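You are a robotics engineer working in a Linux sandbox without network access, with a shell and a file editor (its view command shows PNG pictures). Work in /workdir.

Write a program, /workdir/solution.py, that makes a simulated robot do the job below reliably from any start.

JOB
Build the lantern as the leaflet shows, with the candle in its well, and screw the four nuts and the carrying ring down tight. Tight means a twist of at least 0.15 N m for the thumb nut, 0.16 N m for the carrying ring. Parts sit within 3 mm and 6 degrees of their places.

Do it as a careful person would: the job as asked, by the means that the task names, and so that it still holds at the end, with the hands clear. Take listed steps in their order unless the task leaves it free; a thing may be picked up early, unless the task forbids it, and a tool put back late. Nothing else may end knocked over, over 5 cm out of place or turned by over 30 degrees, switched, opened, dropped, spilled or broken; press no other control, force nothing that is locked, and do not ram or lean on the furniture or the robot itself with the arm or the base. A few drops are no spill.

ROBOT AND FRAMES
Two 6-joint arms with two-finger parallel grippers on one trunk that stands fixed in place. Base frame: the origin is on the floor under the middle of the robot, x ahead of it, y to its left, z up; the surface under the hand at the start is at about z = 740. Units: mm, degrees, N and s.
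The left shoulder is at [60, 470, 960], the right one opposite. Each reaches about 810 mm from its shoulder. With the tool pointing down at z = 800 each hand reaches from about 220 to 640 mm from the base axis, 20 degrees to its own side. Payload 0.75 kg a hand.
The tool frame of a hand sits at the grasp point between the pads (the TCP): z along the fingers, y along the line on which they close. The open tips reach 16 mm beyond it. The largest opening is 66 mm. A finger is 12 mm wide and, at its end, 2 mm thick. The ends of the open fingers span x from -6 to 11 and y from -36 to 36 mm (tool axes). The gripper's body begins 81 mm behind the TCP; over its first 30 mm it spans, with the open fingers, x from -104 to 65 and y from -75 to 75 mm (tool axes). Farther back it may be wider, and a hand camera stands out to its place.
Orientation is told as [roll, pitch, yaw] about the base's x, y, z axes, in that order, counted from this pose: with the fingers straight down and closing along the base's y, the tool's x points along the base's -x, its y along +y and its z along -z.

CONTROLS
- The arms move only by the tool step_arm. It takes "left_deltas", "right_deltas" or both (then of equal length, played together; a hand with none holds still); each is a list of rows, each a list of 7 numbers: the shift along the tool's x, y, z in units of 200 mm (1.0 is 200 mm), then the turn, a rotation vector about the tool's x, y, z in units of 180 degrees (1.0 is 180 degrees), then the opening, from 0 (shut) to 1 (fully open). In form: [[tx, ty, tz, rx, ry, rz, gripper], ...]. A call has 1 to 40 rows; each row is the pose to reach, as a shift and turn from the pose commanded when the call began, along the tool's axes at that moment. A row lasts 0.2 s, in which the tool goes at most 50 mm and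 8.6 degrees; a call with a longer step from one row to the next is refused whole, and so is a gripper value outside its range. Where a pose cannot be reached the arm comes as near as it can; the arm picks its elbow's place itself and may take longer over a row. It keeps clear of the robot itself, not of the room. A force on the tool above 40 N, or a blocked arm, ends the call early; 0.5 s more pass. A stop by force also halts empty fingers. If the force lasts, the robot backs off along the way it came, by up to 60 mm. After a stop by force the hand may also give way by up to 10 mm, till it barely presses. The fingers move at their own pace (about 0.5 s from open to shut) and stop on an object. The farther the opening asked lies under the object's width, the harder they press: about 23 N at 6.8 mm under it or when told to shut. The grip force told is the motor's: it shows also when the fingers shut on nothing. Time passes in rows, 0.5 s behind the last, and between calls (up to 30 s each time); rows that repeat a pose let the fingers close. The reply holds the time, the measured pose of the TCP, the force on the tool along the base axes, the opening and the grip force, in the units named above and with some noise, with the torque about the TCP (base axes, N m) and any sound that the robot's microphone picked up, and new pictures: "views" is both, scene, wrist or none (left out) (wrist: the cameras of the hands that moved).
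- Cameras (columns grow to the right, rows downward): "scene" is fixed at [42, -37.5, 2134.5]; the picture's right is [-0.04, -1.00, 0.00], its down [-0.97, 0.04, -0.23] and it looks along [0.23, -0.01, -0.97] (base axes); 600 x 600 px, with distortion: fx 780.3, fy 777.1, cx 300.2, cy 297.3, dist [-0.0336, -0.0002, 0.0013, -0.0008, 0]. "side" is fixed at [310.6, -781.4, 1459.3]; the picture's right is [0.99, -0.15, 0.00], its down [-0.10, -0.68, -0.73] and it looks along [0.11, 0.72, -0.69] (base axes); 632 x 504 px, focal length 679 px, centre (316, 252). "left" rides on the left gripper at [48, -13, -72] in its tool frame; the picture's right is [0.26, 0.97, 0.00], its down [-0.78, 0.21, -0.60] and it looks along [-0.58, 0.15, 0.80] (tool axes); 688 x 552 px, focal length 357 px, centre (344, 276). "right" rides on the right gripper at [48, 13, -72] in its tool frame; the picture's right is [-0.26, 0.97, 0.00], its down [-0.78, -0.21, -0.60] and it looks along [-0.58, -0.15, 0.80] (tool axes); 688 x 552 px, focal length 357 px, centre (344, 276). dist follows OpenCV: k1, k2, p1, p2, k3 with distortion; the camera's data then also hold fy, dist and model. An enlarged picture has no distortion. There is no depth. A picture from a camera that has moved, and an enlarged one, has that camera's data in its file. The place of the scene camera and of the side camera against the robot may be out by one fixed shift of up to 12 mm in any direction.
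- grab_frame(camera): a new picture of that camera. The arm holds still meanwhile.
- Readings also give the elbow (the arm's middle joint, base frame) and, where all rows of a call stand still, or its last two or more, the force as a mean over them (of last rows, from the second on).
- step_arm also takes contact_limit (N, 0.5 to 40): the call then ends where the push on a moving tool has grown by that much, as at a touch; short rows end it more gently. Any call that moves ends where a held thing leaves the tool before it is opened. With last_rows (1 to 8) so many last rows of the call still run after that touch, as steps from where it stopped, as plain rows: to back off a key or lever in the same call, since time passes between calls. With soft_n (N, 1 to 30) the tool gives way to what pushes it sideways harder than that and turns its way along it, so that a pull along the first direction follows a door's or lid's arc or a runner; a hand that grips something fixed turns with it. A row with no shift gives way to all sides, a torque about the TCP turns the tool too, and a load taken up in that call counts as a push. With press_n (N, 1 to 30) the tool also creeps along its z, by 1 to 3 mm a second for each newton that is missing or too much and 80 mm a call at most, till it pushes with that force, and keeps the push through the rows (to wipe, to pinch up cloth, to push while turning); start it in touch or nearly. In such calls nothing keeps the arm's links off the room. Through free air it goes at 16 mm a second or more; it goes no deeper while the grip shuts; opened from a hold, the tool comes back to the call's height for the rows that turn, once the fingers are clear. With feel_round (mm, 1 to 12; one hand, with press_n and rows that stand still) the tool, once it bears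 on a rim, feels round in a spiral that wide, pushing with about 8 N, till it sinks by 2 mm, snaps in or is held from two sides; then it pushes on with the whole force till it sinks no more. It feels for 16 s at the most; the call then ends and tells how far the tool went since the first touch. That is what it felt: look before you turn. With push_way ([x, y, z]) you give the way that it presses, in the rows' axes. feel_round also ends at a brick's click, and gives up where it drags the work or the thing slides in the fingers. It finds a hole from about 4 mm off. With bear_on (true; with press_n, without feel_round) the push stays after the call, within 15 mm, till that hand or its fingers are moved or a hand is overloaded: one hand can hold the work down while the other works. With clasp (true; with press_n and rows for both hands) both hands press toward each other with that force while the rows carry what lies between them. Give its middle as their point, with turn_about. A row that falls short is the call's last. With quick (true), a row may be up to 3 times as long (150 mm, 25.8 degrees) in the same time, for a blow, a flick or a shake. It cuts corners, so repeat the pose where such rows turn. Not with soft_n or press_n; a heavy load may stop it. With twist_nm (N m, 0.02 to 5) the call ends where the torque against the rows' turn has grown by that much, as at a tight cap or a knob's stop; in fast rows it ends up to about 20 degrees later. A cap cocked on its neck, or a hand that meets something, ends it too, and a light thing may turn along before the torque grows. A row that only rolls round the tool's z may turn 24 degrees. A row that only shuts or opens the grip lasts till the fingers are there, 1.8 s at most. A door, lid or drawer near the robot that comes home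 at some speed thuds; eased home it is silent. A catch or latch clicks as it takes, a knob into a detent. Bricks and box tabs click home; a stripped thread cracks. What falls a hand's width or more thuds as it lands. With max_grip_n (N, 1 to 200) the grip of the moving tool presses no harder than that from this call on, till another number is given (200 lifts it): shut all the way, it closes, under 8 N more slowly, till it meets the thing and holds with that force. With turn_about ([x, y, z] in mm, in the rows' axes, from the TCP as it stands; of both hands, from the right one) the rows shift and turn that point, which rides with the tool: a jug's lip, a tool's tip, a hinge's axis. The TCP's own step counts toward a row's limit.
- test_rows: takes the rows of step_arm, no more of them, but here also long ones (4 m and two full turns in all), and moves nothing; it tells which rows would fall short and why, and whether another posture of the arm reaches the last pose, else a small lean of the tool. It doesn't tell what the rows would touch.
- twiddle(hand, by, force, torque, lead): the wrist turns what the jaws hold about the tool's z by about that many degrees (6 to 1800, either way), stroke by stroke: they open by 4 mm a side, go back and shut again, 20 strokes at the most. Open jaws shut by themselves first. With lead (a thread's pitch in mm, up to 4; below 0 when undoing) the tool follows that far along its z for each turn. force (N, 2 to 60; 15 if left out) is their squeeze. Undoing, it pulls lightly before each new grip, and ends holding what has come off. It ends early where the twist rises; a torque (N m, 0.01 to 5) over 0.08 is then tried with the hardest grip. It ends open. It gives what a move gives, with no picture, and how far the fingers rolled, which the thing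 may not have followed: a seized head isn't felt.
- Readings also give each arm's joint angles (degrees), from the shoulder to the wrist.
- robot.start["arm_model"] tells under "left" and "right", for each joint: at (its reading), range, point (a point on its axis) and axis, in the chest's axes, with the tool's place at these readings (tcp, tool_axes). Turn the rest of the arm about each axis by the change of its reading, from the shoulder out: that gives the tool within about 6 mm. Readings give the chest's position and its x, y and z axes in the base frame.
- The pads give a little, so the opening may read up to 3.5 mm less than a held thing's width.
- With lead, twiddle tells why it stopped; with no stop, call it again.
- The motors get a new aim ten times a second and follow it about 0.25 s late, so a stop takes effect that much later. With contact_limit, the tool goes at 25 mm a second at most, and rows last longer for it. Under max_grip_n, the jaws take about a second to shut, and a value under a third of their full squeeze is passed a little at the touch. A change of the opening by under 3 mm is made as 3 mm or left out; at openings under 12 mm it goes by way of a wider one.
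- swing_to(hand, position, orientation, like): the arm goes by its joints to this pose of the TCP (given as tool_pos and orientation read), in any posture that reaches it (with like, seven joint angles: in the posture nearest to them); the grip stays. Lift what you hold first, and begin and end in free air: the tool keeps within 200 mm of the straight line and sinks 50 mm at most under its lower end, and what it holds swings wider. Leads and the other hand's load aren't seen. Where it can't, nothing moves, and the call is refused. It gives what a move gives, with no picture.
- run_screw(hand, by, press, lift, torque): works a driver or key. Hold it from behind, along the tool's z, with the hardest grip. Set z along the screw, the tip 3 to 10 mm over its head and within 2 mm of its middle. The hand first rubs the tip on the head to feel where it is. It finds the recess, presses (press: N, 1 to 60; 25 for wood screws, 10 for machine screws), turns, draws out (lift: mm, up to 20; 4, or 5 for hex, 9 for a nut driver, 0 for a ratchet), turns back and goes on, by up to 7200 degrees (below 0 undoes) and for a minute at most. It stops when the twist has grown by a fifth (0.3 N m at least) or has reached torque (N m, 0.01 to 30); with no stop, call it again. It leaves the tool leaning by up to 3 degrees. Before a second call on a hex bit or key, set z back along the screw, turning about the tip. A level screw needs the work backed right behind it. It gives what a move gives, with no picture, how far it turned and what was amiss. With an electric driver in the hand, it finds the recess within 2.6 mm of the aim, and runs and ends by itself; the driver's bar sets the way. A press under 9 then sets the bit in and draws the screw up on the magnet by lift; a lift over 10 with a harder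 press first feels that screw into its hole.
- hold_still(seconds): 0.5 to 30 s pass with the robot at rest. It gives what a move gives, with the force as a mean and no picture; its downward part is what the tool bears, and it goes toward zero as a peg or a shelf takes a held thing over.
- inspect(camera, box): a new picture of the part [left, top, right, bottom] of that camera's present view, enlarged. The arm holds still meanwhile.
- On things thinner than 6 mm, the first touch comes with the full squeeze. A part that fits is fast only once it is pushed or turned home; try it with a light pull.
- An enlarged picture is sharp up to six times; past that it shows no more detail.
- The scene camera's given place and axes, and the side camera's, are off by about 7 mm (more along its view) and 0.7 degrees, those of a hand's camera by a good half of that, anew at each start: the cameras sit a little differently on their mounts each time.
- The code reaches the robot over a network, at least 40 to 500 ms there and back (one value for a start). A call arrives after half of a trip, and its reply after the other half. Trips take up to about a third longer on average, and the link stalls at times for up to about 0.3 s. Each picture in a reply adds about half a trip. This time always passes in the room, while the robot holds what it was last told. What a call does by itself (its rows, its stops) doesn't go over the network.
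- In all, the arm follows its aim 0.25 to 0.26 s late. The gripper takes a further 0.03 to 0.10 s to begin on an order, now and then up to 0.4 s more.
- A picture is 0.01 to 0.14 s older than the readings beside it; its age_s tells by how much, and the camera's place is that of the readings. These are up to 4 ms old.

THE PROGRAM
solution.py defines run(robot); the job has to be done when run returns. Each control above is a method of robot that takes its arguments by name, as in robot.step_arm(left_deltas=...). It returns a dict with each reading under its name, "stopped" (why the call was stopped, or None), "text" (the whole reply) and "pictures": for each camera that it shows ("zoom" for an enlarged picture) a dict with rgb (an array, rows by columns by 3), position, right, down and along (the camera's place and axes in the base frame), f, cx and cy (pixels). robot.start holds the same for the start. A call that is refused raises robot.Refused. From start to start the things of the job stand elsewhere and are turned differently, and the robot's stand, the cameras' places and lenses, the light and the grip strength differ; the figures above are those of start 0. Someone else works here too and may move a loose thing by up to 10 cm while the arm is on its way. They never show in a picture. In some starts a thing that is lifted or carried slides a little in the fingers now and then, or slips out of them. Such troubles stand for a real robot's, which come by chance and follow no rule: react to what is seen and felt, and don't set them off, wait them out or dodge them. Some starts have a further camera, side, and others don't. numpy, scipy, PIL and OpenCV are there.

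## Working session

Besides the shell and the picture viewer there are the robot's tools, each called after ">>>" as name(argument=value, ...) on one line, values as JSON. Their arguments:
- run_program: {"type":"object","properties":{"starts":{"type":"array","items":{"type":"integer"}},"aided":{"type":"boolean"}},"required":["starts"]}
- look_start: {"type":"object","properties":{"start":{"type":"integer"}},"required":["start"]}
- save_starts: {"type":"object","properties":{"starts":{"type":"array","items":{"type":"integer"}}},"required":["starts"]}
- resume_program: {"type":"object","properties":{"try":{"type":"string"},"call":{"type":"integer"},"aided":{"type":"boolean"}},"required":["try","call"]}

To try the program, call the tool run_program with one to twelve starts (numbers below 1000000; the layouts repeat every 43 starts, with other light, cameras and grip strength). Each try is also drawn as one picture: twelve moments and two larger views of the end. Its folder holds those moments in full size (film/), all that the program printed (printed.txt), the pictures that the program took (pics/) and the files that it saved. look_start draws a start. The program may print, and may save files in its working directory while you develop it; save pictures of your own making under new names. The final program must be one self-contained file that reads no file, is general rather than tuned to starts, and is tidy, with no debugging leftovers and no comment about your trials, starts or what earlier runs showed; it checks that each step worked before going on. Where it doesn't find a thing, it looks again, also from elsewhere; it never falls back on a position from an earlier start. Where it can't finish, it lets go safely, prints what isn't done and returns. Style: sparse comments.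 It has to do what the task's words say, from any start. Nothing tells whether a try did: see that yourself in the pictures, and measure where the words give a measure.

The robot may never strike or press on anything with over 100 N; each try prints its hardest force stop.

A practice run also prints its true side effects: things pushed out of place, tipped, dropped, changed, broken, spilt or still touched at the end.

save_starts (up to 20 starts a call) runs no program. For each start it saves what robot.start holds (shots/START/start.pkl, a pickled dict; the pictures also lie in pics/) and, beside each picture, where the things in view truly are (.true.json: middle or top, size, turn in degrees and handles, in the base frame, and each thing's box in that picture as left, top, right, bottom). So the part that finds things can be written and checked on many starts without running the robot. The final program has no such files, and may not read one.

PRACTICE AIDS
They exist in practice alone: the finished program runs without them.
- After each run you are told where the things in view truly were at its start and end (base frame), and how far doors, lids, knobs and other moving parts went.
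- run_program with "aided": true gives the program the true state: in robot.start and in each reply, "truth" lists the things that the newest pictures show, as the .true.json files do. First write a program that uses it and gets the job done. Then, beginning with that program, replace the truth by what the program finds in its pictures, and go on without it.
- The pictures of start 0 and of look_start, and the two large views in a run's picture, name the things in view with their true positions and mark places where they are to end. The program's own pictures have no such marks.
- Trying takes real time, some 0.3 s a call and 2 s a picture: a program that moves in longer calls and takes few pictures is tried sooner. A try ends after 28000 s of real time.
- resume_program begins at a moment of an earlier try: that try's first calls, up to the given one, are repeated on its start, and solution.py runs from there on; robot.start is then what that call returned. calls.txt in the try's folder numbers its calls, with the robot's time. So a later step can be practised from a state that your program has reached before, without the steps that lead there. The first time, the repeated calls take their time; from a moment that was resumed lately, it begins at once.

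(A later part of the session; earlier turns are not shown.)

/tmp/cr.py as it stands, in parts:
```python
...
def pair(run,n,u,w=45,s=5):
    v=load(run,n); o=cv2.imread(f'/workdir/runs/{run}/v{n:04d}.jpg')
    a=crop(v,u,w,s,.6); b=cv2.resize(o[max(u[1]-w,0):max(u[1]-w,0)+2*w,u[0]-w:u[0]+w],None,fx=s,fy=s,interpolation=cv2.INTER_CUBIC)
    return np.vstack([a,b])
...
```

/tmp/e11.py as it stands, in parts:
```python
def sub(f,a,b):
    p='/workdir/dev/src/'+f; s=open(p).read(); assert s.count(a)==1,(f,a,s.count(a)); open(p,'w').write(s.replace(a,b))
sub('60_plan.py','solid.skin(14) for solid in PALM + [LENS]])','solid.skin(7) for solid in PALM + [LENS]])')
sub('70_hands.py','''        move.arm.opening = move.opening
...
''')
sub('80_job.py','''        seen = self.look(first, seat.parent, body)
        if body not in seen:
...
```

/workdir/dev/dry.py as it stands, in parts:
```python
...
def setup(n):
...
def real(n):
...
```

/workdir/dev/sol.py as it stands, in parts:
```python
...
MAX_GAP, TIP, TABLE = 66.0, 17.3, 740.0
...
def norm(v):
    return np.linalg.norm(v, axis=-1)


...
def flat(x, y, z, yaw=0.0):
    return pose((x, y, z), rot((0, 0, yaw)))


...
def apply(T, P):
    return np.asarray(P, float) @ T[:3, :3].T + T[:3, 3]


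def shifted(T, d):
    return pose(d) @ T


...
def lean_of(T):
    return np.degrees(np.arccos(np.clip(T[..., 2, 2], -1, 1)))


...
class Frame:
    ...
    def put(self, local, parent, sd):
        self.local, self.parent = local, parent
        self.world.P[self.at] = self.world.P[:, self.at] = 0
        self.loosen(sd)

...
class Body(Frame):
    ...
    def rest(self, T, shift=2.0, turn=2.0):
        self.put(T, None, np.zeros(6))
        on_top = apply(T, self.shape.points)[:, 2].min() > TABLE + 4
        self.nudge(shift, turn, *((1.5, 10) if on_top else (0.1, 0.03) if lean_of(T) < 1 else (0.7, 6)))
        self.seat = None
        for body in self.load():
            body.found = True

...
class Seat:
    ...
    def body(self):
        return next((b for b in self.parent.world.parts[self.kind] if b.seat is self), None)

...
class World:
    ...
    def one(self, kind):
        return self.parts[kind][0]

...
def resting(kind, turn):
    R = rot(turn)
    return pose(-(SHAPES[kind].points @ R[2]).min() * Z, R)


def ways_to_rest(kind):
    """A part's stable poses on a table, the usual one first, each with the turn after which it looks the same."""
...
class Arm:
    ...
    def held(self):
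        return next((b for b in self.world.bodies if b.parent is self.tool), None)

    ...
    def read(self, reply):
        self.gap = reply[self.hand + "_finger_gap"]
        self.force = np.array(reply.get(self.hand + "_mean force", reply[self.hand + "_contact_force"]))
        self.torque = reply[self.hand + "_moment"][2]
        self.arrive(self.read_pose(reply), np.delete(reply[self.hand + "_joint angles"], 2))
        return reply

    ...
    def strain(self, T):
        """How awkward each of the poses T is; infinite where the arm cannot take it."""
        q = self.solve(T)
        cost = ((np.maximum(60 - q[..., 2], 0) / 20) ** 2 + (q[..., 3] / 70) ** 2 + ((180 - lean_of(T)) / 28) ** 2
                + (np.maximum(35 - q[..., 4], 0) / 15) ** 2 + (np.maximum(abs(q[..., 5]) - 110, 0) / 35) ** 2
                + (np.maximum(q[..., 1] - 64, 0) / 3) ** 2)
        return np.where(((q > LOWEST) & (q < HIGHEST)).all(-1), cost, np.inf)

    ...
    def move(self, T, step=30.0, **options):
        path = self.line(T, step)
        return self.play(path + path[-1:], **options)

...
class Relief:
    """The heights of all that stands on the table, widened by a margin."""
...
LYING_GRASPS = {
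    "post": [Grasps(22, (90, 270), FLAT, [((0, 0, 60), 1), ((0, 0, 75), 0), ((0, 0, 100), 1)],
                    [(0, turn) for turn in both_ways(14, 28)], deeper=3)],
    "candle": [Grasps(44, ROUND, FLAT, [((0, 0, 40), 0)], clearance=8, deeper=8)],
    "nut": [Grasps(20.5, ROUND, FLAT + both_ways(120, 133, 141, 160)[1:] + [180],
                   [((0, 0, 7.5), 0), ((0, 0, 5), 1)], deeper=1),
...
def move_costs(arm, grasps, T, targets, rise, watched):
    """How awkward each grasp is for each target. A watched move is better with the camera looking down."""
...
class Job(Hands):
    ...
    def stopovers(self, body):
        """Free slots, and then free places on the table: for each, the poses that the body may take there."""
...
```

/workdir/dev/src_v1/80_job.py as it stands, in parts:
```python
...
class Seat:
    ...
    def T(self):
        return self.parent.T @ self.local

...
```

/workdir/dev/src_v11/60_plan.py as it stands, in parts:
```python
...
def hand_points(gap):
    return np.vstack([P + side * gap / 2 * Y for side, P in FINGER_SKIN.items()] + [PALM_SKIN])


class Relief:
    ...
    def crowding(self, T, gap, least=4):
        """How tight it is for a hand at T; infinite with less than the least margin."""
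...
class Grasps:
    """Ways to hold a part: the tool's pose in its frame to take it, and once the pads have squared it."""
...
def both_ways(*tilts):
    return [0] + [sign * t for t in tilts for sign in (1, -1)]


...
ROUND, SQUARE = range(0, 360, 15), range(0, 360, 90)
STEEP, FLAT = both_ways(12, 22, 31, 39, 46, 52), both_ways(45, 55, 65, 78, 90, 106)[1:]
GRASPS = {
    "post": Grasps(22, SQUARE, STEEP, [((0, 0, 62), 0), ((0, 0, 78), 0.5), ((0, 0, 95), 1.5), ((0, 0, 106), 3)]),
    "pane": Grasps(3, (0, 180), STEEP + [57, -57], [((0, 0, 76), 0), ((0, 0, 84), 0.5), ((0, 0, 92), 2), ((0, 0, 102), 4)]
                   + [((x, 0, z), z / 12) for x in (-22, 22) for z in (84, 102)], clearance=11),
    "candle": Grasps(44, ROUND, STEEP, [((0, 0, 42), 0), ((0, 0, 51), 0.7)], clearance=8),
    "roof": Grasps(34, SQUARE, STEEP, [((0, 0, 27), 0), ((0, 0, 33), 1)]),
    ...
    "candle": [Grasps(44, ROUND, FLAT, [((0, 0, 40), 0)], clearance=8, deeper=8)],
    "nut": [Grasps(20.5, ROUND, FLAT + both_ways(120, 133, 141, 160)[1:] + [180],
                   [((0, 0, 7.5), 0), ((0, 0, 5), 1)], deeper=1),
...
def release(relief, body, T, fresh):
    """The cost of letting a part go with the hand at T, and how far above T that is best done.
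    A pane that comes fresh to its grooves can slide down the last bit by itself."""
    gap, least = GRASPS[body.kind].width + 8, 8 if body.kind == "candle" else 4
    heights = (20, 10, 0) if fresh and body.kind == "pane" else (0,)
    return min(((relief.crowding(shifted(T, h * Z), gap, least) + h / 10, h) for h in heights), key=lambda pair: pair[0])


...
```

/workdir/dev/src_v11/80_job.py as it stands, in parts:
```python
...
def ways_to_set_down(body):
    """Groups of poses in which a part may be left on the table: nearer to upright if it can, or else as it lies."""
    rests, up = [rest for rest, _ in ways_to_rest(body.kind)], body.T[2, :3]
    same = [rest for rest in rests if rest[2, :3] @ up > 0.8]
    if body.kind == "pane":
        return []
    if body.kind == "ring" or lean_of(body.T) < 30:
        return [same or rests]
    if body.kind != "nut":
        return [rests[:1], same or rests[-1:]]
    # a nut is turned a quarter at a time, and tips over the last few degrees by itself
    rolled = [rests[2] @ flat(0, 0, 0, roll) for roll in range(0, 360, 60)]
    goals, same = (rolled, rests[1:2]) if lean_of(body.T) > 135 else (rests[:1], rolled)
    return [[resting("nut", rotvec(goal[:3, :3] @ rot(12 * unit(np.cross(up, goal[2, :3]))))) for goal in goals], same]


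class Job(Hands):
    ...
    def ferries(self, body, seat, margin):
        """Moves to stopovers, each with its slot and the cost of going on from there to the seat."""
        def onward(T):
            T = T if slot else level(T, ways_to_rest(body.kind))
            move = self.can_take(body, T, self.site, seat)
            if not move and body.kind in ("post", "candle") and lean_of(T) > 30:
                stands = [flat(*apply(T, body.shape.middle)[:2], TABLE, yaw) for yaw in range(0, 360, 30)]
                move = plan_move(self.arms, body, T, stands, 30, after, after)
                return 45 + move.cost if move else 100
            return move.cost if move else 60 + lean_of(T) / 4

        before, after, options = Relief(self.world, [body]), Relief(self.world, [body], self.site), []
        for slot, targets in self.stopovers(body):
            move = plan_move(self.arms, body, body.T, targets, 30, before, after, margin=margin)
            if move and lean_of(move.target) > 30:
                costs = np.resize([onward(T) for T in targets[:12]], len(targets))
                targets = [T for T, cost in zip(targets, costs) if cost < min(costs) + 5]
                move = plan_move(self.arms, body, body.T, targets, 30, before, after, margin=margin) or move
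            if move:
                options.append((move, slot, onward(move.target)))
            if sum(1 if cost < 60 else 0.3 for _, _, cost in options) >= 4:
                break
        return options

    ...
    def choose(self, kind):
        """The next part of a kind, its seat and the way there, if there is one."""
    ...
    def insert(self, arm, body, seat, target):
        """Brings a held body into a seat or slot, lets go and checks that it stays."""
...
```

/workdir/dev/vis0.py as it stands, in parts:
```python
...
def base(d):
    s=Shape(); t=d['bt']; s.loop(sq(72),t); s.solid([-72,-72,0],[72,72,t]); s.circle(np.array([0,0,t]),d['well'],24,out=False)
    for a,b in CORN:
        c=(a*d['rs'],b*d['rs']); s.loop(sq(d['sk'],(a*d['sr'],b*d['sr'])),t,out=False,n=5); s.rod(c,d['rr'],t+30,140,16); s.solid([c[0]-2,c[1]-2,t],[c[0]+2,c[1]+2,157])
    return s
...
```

View /workdir/view/a.png

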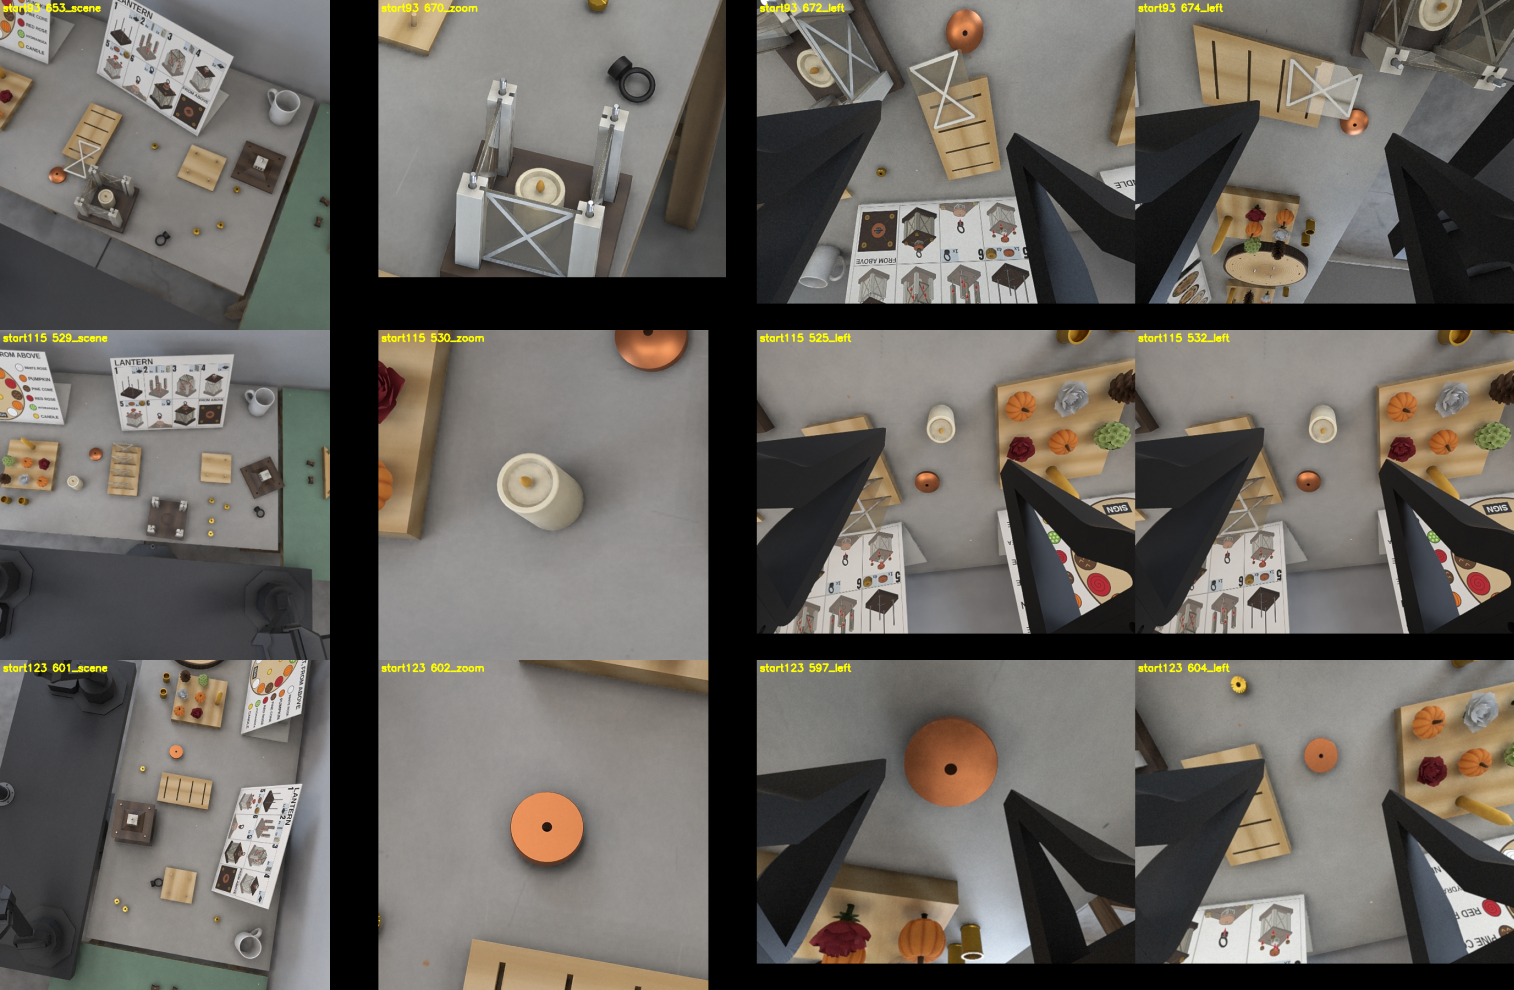

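```bash
cd /workdir; python3 - <<'EOF'
exec(open('/tmp/e11.py').read().split("sub('60")[0])
sub('60_plan.py','''    gap, least = GRASPS[body.kind].width + 8, 8 if body.kind == "candle" else 4
    heights = (20, 10, 0) if fresh and body.kind == "pane" else (0,)
    return min(((relief.crowding(shifted(T, h * Z), gap, least) + h / 10, h) for h in heights), key=lambda pair: pair[0])
''','''    gap = GRASPS[body.kind].width + 8
    if body.kind == "candle":
        return min(relief.crowding(T, gap, 8), 20 + relief.crowding(T, gap)), 0
    heights = (20, 10, 0) if fresh and body.kind == "pane" else (0,)
    return min(((relief.crowding(shifted(T, h * Z), gap) + h / 10, h) for h in heights), key=lambda pair: pair[0])
''')
sub('60_plan.py','''    "nut": [Grasps(20.5, ROUND, FLAT''','''    "cowl": [Grasps(54, ROUND, both_ways(122, 127, 133, 139, 146)[1:], [((0, 0, 3.6), 0)])],
    "nut": [Grasps(20.5, ROUND, FLAT''')
sub('80_job.py','''    if body.kind != "nut":
''','''    if body.kind == "cowl" and lean_of(body.T) > 135:
        # let go steeply on its rim, it falls onto its flat side
        return [[shifted(resting("cowl", (lean, 0, 0)), height * Z)] for lean, height in ((62, 8), (66, 16))]
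    if body.kind != "nut":
''')
sub('80_job.py','''            return move.cost if move else 60 + lean_of(T) / 4
''','''            return move.cost if move else 60 + lean_of(T) / 4 + norm((T[:3, 3] - self.base.p)[:2]) / 40
''')
sub('80_job.py','sum(1 if cost < 60 else 0.3 for _, _, cost in options) >= 4','sum(1 if cost < 20 else 0.3 if cost < 60 else 0.13 for _, _, cost in options) >= 4')
EOF
bash dev/build.sh
cat > /tmp/t4.py <<'EOF'
import sys; sys.path.insert(0,'/workdir/dev')
from dry import *
job=real(29) or setup(29); w=job.world
job.base.rest(flat(322,-84,TABLE,-4)); job.home=job.base.T
for b,s in zip(w.parts['post'],job.seats['post']): b.put(s.local,s.parent,np.ones(6)); b.seat=s
for b,p in zip(w.parts['nut'],((280,-255),(330,-255),(410,-253),(389,-313))): b.rest(flat(*p,TABLE))
c=w.one('candle'); job.search=lambda *a:None
for p in ((383,306),):
    t=time.time(); c.rest(flat(*p,TABLE)); m=job.choose('candle')[2]
    print(p,m and (m.arm.hand,round(m.cost,1),round(180-lean_of(m.target@m.held))),[(o[0].target[:2,3].round().tolist(),round(o[0].cost),round(o[2])) for o in job.ferries(c,None,4)],time.time()-t)
EOF
cat > /tmp/t5.py <<'EOF'
import sys; sys.path.insert(0,'/workdir/dev')
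from dry import *
job=real(37) or setup(37); w=job.world
job.base.rest(flat(293,-18,TABLE,92)); job.home=job.base.T
for k in ('post','candle','pane','roof'):
    for b,s in zip(w.parts[k],job.seats[k]): b.put(s.local,s.parent,np.ones(6)); b.seat=s
c=w.one('cowl')
for p in ((394,302),(430,-60)):
    t=time.time(); c.rest(flat(*p,TABLE)@ways_to_rest('cowl')[1][0])
    print(p,[(o[0].arm.hand,round(180-lean_of(c.T@o[0].taken)),round(180-lean_of(o[0].target@o[0].held)),round(lean_of(o[0].target)),o[0].target[:3,3].round().tolist(),round(o[0].cost),round(o[2])) for o in job.ferries(c,None,4)][:5],time.time()-t)
EOF
export OMP_NUM_THREADS=1; (timeout 60 python3 /tmp/t4.py > /tmp/o4.txt 2>&1 & timeout 60 python3 /tmp/t5.py > /tmp/o5.txt 2>&1; wait); cat /tmp/o4.txt /tmp/o5.txt
```

```text
(383, 306) None [([383.0, 296.0], 1, 70), ([335.0, 296.0], 1, 70), ([419.0, 272.0], 1, 69), ([359.0, 260.0], 1, 69), ([311.0, 260.0], 1, 69), ([467.0, 272.0], 1, 70), ([335.0, 224.0], 1, 68), ([287.0, 296.0], 1, 70), ([287.0, 224.0], 1, 68), ([311.0, 188.0], 1, 67), ([311.0, 140.0], 1, 66), ([395.0, 236.0], 1, 68), ([323.0, 92.0], 1, 64), ([443.0, 236.0], 1, 69), ([371.0, 200.0], 1, 67), ([491.0, 236.0], 1, 69), ([347.0, 164.0], 1, 66), ([275.0, 164.0], 1, 66), ([275.0, 116.0], 1, 65), ([347.0, 56.0], 1, 64), ([287.0, 68.0], 1, 3), ([419.0, 200.0], 1, 68), ([467.0, 200.0], 1, 68), ([491.0, -112.0], 33, 1)] 7.311788082122803
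(394, 302) [] 2.7468819618225098
(430, -60) [] 2.248929023742676
```

```bash
cd /workdir; python3 - <<'EOF'
exec(open('/tmp/e11.py').read().split("sub('60")[0])
sub('60_plan.py','''    gap = GRASPS[body.kind].width + 8
    if body.kind == "candle":
        return min(relief.crowding(T, gap, 8), 20 + relief.crowding(T, gap)), 0
    heights = (20, 10, 0) if fresh and body.kind == "pane" else (0,)
    return min(((relief.crowding(shifted(T, h * Z), gap) + h / 10, h) for h in heights), key=lambda pair: pair[0])
''','''    gap, least = GRASPS[body.kind].width + 8, 8 if body.kind == "candle" else 4
    heights = (20, 10, 0) if fresh and body.kind == "pane" else (0,)
    return min(((relief.crowding(shifted(T, h * Z), gap, least) + h / 10, h) for h in heights), key=lambda pair: pair[0])
''')
sub('80_job.py','sum(1 if cost < 20 else 0.3 if cost < 60 else 0.13 for','sum(1 if cost < 60 else 0.13 for')
EOF
bash dev/build.sh
cat > /tmp/t6.py <<'EOF'
import sys; sys.path.insert(0,'/workdir/dev')
from dry import *
job=real(37) or setup(37); arm=job.arms[0]
up=flat(394,302,TABLE)@ways_to_rest('cowl')[1][0]
H=hand_points(66)
for t in (122,127,133,139,146,-122,-127,-133,-139,-146):
    g=Grasps(54,ROUND,[t],[((0,0,3.6),0)]); P=up@g.taken
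    o=[f't{t} pick low {apply(P[0],H)[:,2].min()-TABLE:.0f} strain {arm.strain(P).min():.0f} |']
    for lean in (55,62,68,74):
        R=np.array([flat(380,250,TABLE,y)@resting('cowl',(lean,0,0)) for y in range(0,360,30)])
        Q=(R[:,None]@g.held[None]); s=arm.strain(Q); low=np.array([apply(q,H)[:,2].min()-TABLE for q in Q[0]]); k=low.argmax()
        o.append(f'L{lean} low {low[k]:.0f} tilt {180-lean_of(Q[0,k]):.0f} s{s[:,k].min():.0f} sum{(s[:,k]).min()+arm.strain(P)[k]:.0f};')
    print(*o)
EOF
OMP_NUM_THREADS=1 python3 /tmp/t6.py
```

```text
t122 pick low 5 strain 6 | L55 low -46 tilt 67 s6 sum12; L62 low -26 tilt 60 s5 sum11; L68 low -9 tilt 54 s4 sum10; L74 low 9 tilt 48 s3 sum9;
t127 pick low 5 strain 5 | L55 low -58 tilt 72 s7 sum12; L62 low -39 tilt 65 s6 sum11; L68 low -22 tilt 59 s5 sum10; L74 low -5 tilt 53 s4 sum9;
t133 pick low 5 strain 4 | L55 low -73 tilt 78 s8 sum13; L62 low -55 tilt 71 s7 sum11; L68 low -38 tilt 65 s6 sum10; L74 low -22 tilt 59 s5 sum9;
t139 pick low 6 strain 3 | L55 low -86 tilt 84 s10 sum13; L62 low -69 tilt 77 s8 sum12; L68 low -54 tilt 71 s7 sum10; L74 low -38 tilt 65 s6 sum9;
t146 pick low 6 strain 2 | L55 low -101 tilt 91 s12 sum15; L62 low -85 tilt 84 s10 sum12; L68 low -71 tilt 78 s8 sum11; L74 low -55 tilt 88 s11 suminf;
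t-122 pick low -32 strain 4 | L55 low -0 tilt 67 s7 sum12; L62 low 14 tilt 60 s6 sum11; L68 low 17 tilt 54 s5 sum10; L74 low 18 tilt 48 s4 sum9;
t-127 pick low -18 strain 4 | L55 low -9 tilt 72 s8 sum12; L62 low 5 tilt 65 s7 sum11; L68 low 17 tilt 59 s6 sum10; L74 low 18 tilt 53 s5 sum9;
t-133 pick low -2 strain 3 | L55 low -20 tilt 78 s10 sum13; L62 low -6 tilt 71 s8 sum11; L68 low 6 tilt 65 s7 sum10; L74 low 17 tilt 59 s6 sum9;
t-139 pick low 8 strain 2 | L55 low -30 tilt 84 s11 sum13; L62 low -17 tilt 77 s10 sum12; L68 low -6 tilt 71 s8 sum10; L74 low 6 tilt 65 s7 sum9;
t-146 pick low 8 strain 1 | L55 low -42 tilt 91 s13 sum15; L62 low -29 tilt 84 s11 sum13; L68 low -18 tilt 78 s10 sum11; L74 low -7 tilt 72 s8 sum10;
```

```bash
cd /workdir; python3 - <<'EOF'
exec(open('/tmp/e11.py').read().split("sub('60")[0])
sub('80_job.py','((62, 8), (66, 16))','((61, 28), (66, 22))')
sub('60_plan.py','both_ways(122, 127, 133, 139, 146)[1:]','(122, 127, -136, -139, -146)')
EOF
bash dev/build.sh; export OMP_NUM_THREADS=1; ( (timeout 60 python3 /tmp/t4.py | cut -c1-900; timeout 50 python3 dev/dry.py 28 7) > /tmp/o4.txt 2>&1 & (timeout 60 python3 /tmp/t5.py; timeout 50 python3 dev/dry.py 40 20) > /tmp/o5.txt 2>&1; wait); cat /tmp/o4.txt /tmp/o5.txt; diff dev/final_v11.py dev/sol.py
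```

```text
(383, 306) None [([383.0, 296.0], 1, 70), ([335.0, 296.0], 1, 70), ([419.0, 272.0], 1, 69), ([359.0, 260.0], 1, 69), ([311.0, 260.0], 1, 69), ([467.0, 272.0], 1, 70), ([335.0, 224.0], 1, 68), ([287.0, 296.0], 1, 70), ([287.0, 224.0], 1, 68), ([311.0, 188.0], 1, 67), ([311.0, 140.0], 1, 66), ([395.0, 236.0], 1, 68), ([323.0, 92.0], 1, 64), ([443.0, 236.0], 1, 69), ([371.0, 200.0], 1, 67), ([491.0, 236.0], 1, 69), ([347.0, 164.0], 1, 66), ([275.0, 164.0], 1, 66), ([275.0, 116.0], 1, 65), ([347.0, 56.0], 1, 64), ([287.0, 68.0], 1, 3), ([419.0, 200.0], 1, 68), ([467.0, 200.0], 1, 68), ([359.0, 116.0], 1, 65), ([311.0, 32.0], 1, 2)] 7.399068593978882
28: B400,-112,75 c8 l16 f-candle pane:r18/31 pane:l9/31 f-pane pane:r19/31 f-pane pane:l10/31 cowl:l7/39 nut:r8/39 nut:r8/39 11s
7: f-ring B380,98,0 c10 l36 post:r9/39 post:r9/39 f-post post:l12/31 f-candle roof:r8/31 nut:r7/31 nut:l8/31 11s
(394, 302) [] 2.3206026554107666
(430, -60) [('right', 41, 74, 66, [293.0, -263.0, 785.0], 18, 1), ('right', 41, 74, 66, [373.0, -334.0, 785.0], 16, 1), ('right', 41, 74, 66, [421.0, -358.0, 785.0], 16, 1), ('right', 41, 74, 66, [467.0, -372.0, 785.0], 17, 1)] 4.280304431915283
40: f-nut f-nut B330,-104,75 c6 l16 f-candle pane:l8/22 15s
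20: f-cowl f-nut B300,-13,0 c6 l16 f-ring 15s
1520a1521
>     "cowl": [Grasps(54, ROUND, (122, 127, -136, -139, -146), [((0, 0, 3.6), 0)])],
1971a1973,1975
>     if body.kind == "cowl" and lean_of(body.T) > 135:
>         # let go steeply on its rim, it falls onto its flat side
>         return [[shifted(resting("cowl", (lean, 0, 0)), height * Z)] for lean, height in ((61, 28), (66, 22))]
2120c2124
<             return move.cost if move else 60 + lean_of(T) / 4
---
>             return move.cost if move else 60 + lean_of(T) / 4 + norm((T[:3, 3] - self.base.p)[:2]) / 40
2131c2135
<             if sum(1 if cost < 60 else 0.3 for _, _, cost in options) >= 4:
---
>             if sum(1 if cost < 60 else 0.13 for _, _, cost in options) >= 4:
```

```bash
cd /workdir; cat >> /tmp/t5.py <<'EOF'
c.rest(flat(394,302,TABLE)@ways_to_rest('cowl')[1][0]); rel=Relief(w,[c]); g=LYING_GRASPS['cowl'][0]
print([(b.kind,b.p.round().tolist()) for b in w.bodies if b.parent is None])
for arm in job.arms:
    P=c.T@g.taken; s=arm.strain(P); print(arm.hand,'picks',np.isfinite(s).sum(),sum(np.isfinite(s[k]) and np.isfinite(rel.crowding(P[k],66)) for k in range(len(P))))
for i,(slot,targets) in enumerate(job.stopovers(c)):
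    if i%6==0:
        T=np.array(targets); tab=move_costs(job.arms[0],g,c.T,T,30,False); ks=np.argwhere(np.isfinite(tab))
        print(i,T[0,:3,3].round(),len(ks),tab.min().round(),sum(np.isfinite(rel.crowding(T[j]@g.held[k],62)) for k,j in ks),sum(np.isfinite(rel.crowding(T[j]@g.held[k],62)+rel.crowding(c.T@g.taken[k],66)) for k,j in ks))
EOF
sed -i 's/for p in ((394,302),(430,-60))/for p in ((340,240),)/' /tmp/t5.py; OMP_NUM_THREADS=1 timeout 50 python3 /tmp/t5.py
```

```text
(340, 240) [] 1.9465031623840332
[('base', [293.0, -18.0, 740.0]), ('board', [503.0, -215.0, 740.0]), ('rack', [463.0, 151.0, 740.0]), ('nut', [366.0, -43.0, 740.0]), ('nut', [667.0, -314.0, 740.0]), ('nut', [398.0, 44.0, 740.0]), ('nut', [320.0, -337.0, 740.0]), ('cowl', [394.0, 302.0, 756.0]), ('ring', [399.0, -229.0, 751.0]), ('leaflet', [657.0, -1.0, 740.0])]
left picks 86 64
right picks 0 0
0 [389. 303. 790.] 221 13.0 7 0
6 [317. 207. 790.] 229 13.0 7 0
12 [257. 147. 790.] 215 13.0 3 0
18 [ 317. -237.  790.] 3 18.0 0 0
24 [ 257. -177.  790.] 21 14.0 0 0
30 [389. 303. 785.] 244 12.0 22 0
36 [317. 207. 785.] 252 12.0 13 0
42 [257. 147. 785.] 235 12.0 7 0
48 [ 317. -237.  785.] 3 17.0 0 0
54 [ 257. -177.  785.] 31 13.0 0 0
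```

```bash
cd /workdir; python3 - <<'EOF'
exec(open('/tmp/e11.py').read().split("sub('60")[0])
sub('80_job.py','''        return [[shifted(resting("cowl", (lean, 0, 0)), height * Z)] for lean, height in ((61, 28), (66, 22))]
''','''        return [[shifted(resting("cowl", (lean, 0, 0)), height * Z) @ flat(0, 0, 0, roll) for roll in range(0, 360, 45)]
                for lean, height in ((61, 28), (66, 22))]
''')
EOF
bash dev/build.sh; sed -i '/^c.rest(flat(394/,$d; s/for p in ((340,240),)/for p in ((394,302),(430,-60))/' /tmp/t5.py; export OMP_NUM_THREADS=1; (timeout 50 python3 /tmp/t5.py > /tmp/o5.txt 2>&1 & timeout 50 python3 /tmp/t2.py 2>&1 | head -2 > /tmp/o4.txt; wait); cat /tmp/o5.txt /tmp/o4.txt; cp dev/sol.py dev/final_v12.py; cp dev/sol.py solution.py; md5sum solution.py
```

```text
(394, 302) [('left', 44, 76, 61, [392.0, 302.0, 790.0], 13, 1), ('left', 44, 76, 61, [428.0, 278.0, 790.0], 13, 1), ('left', 44, 76, 61, [359.0, 275.0, 790.0], 13, 1), ('left', 44, 76, 61, [326.0, 302.0, 790.0], 13, 1)] 3.413908004760742
(430, -60) [('right', 41, 74, 66, [341.0, -215.0, 785.0], 19, 1), ('right', 41, 74, 66, [297.0, -214.0, 785.0], 17, 1), ('right', 41, 74, 66, [345.0, -262.0, 785.0], 16, 1), ('right', 41, 74, 66, [299.0, -260.0, 785.0], 16, 1)] 5.274869680404663
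a1b9d90b5f1ef70d48206ba057af62f7  solution.py
```

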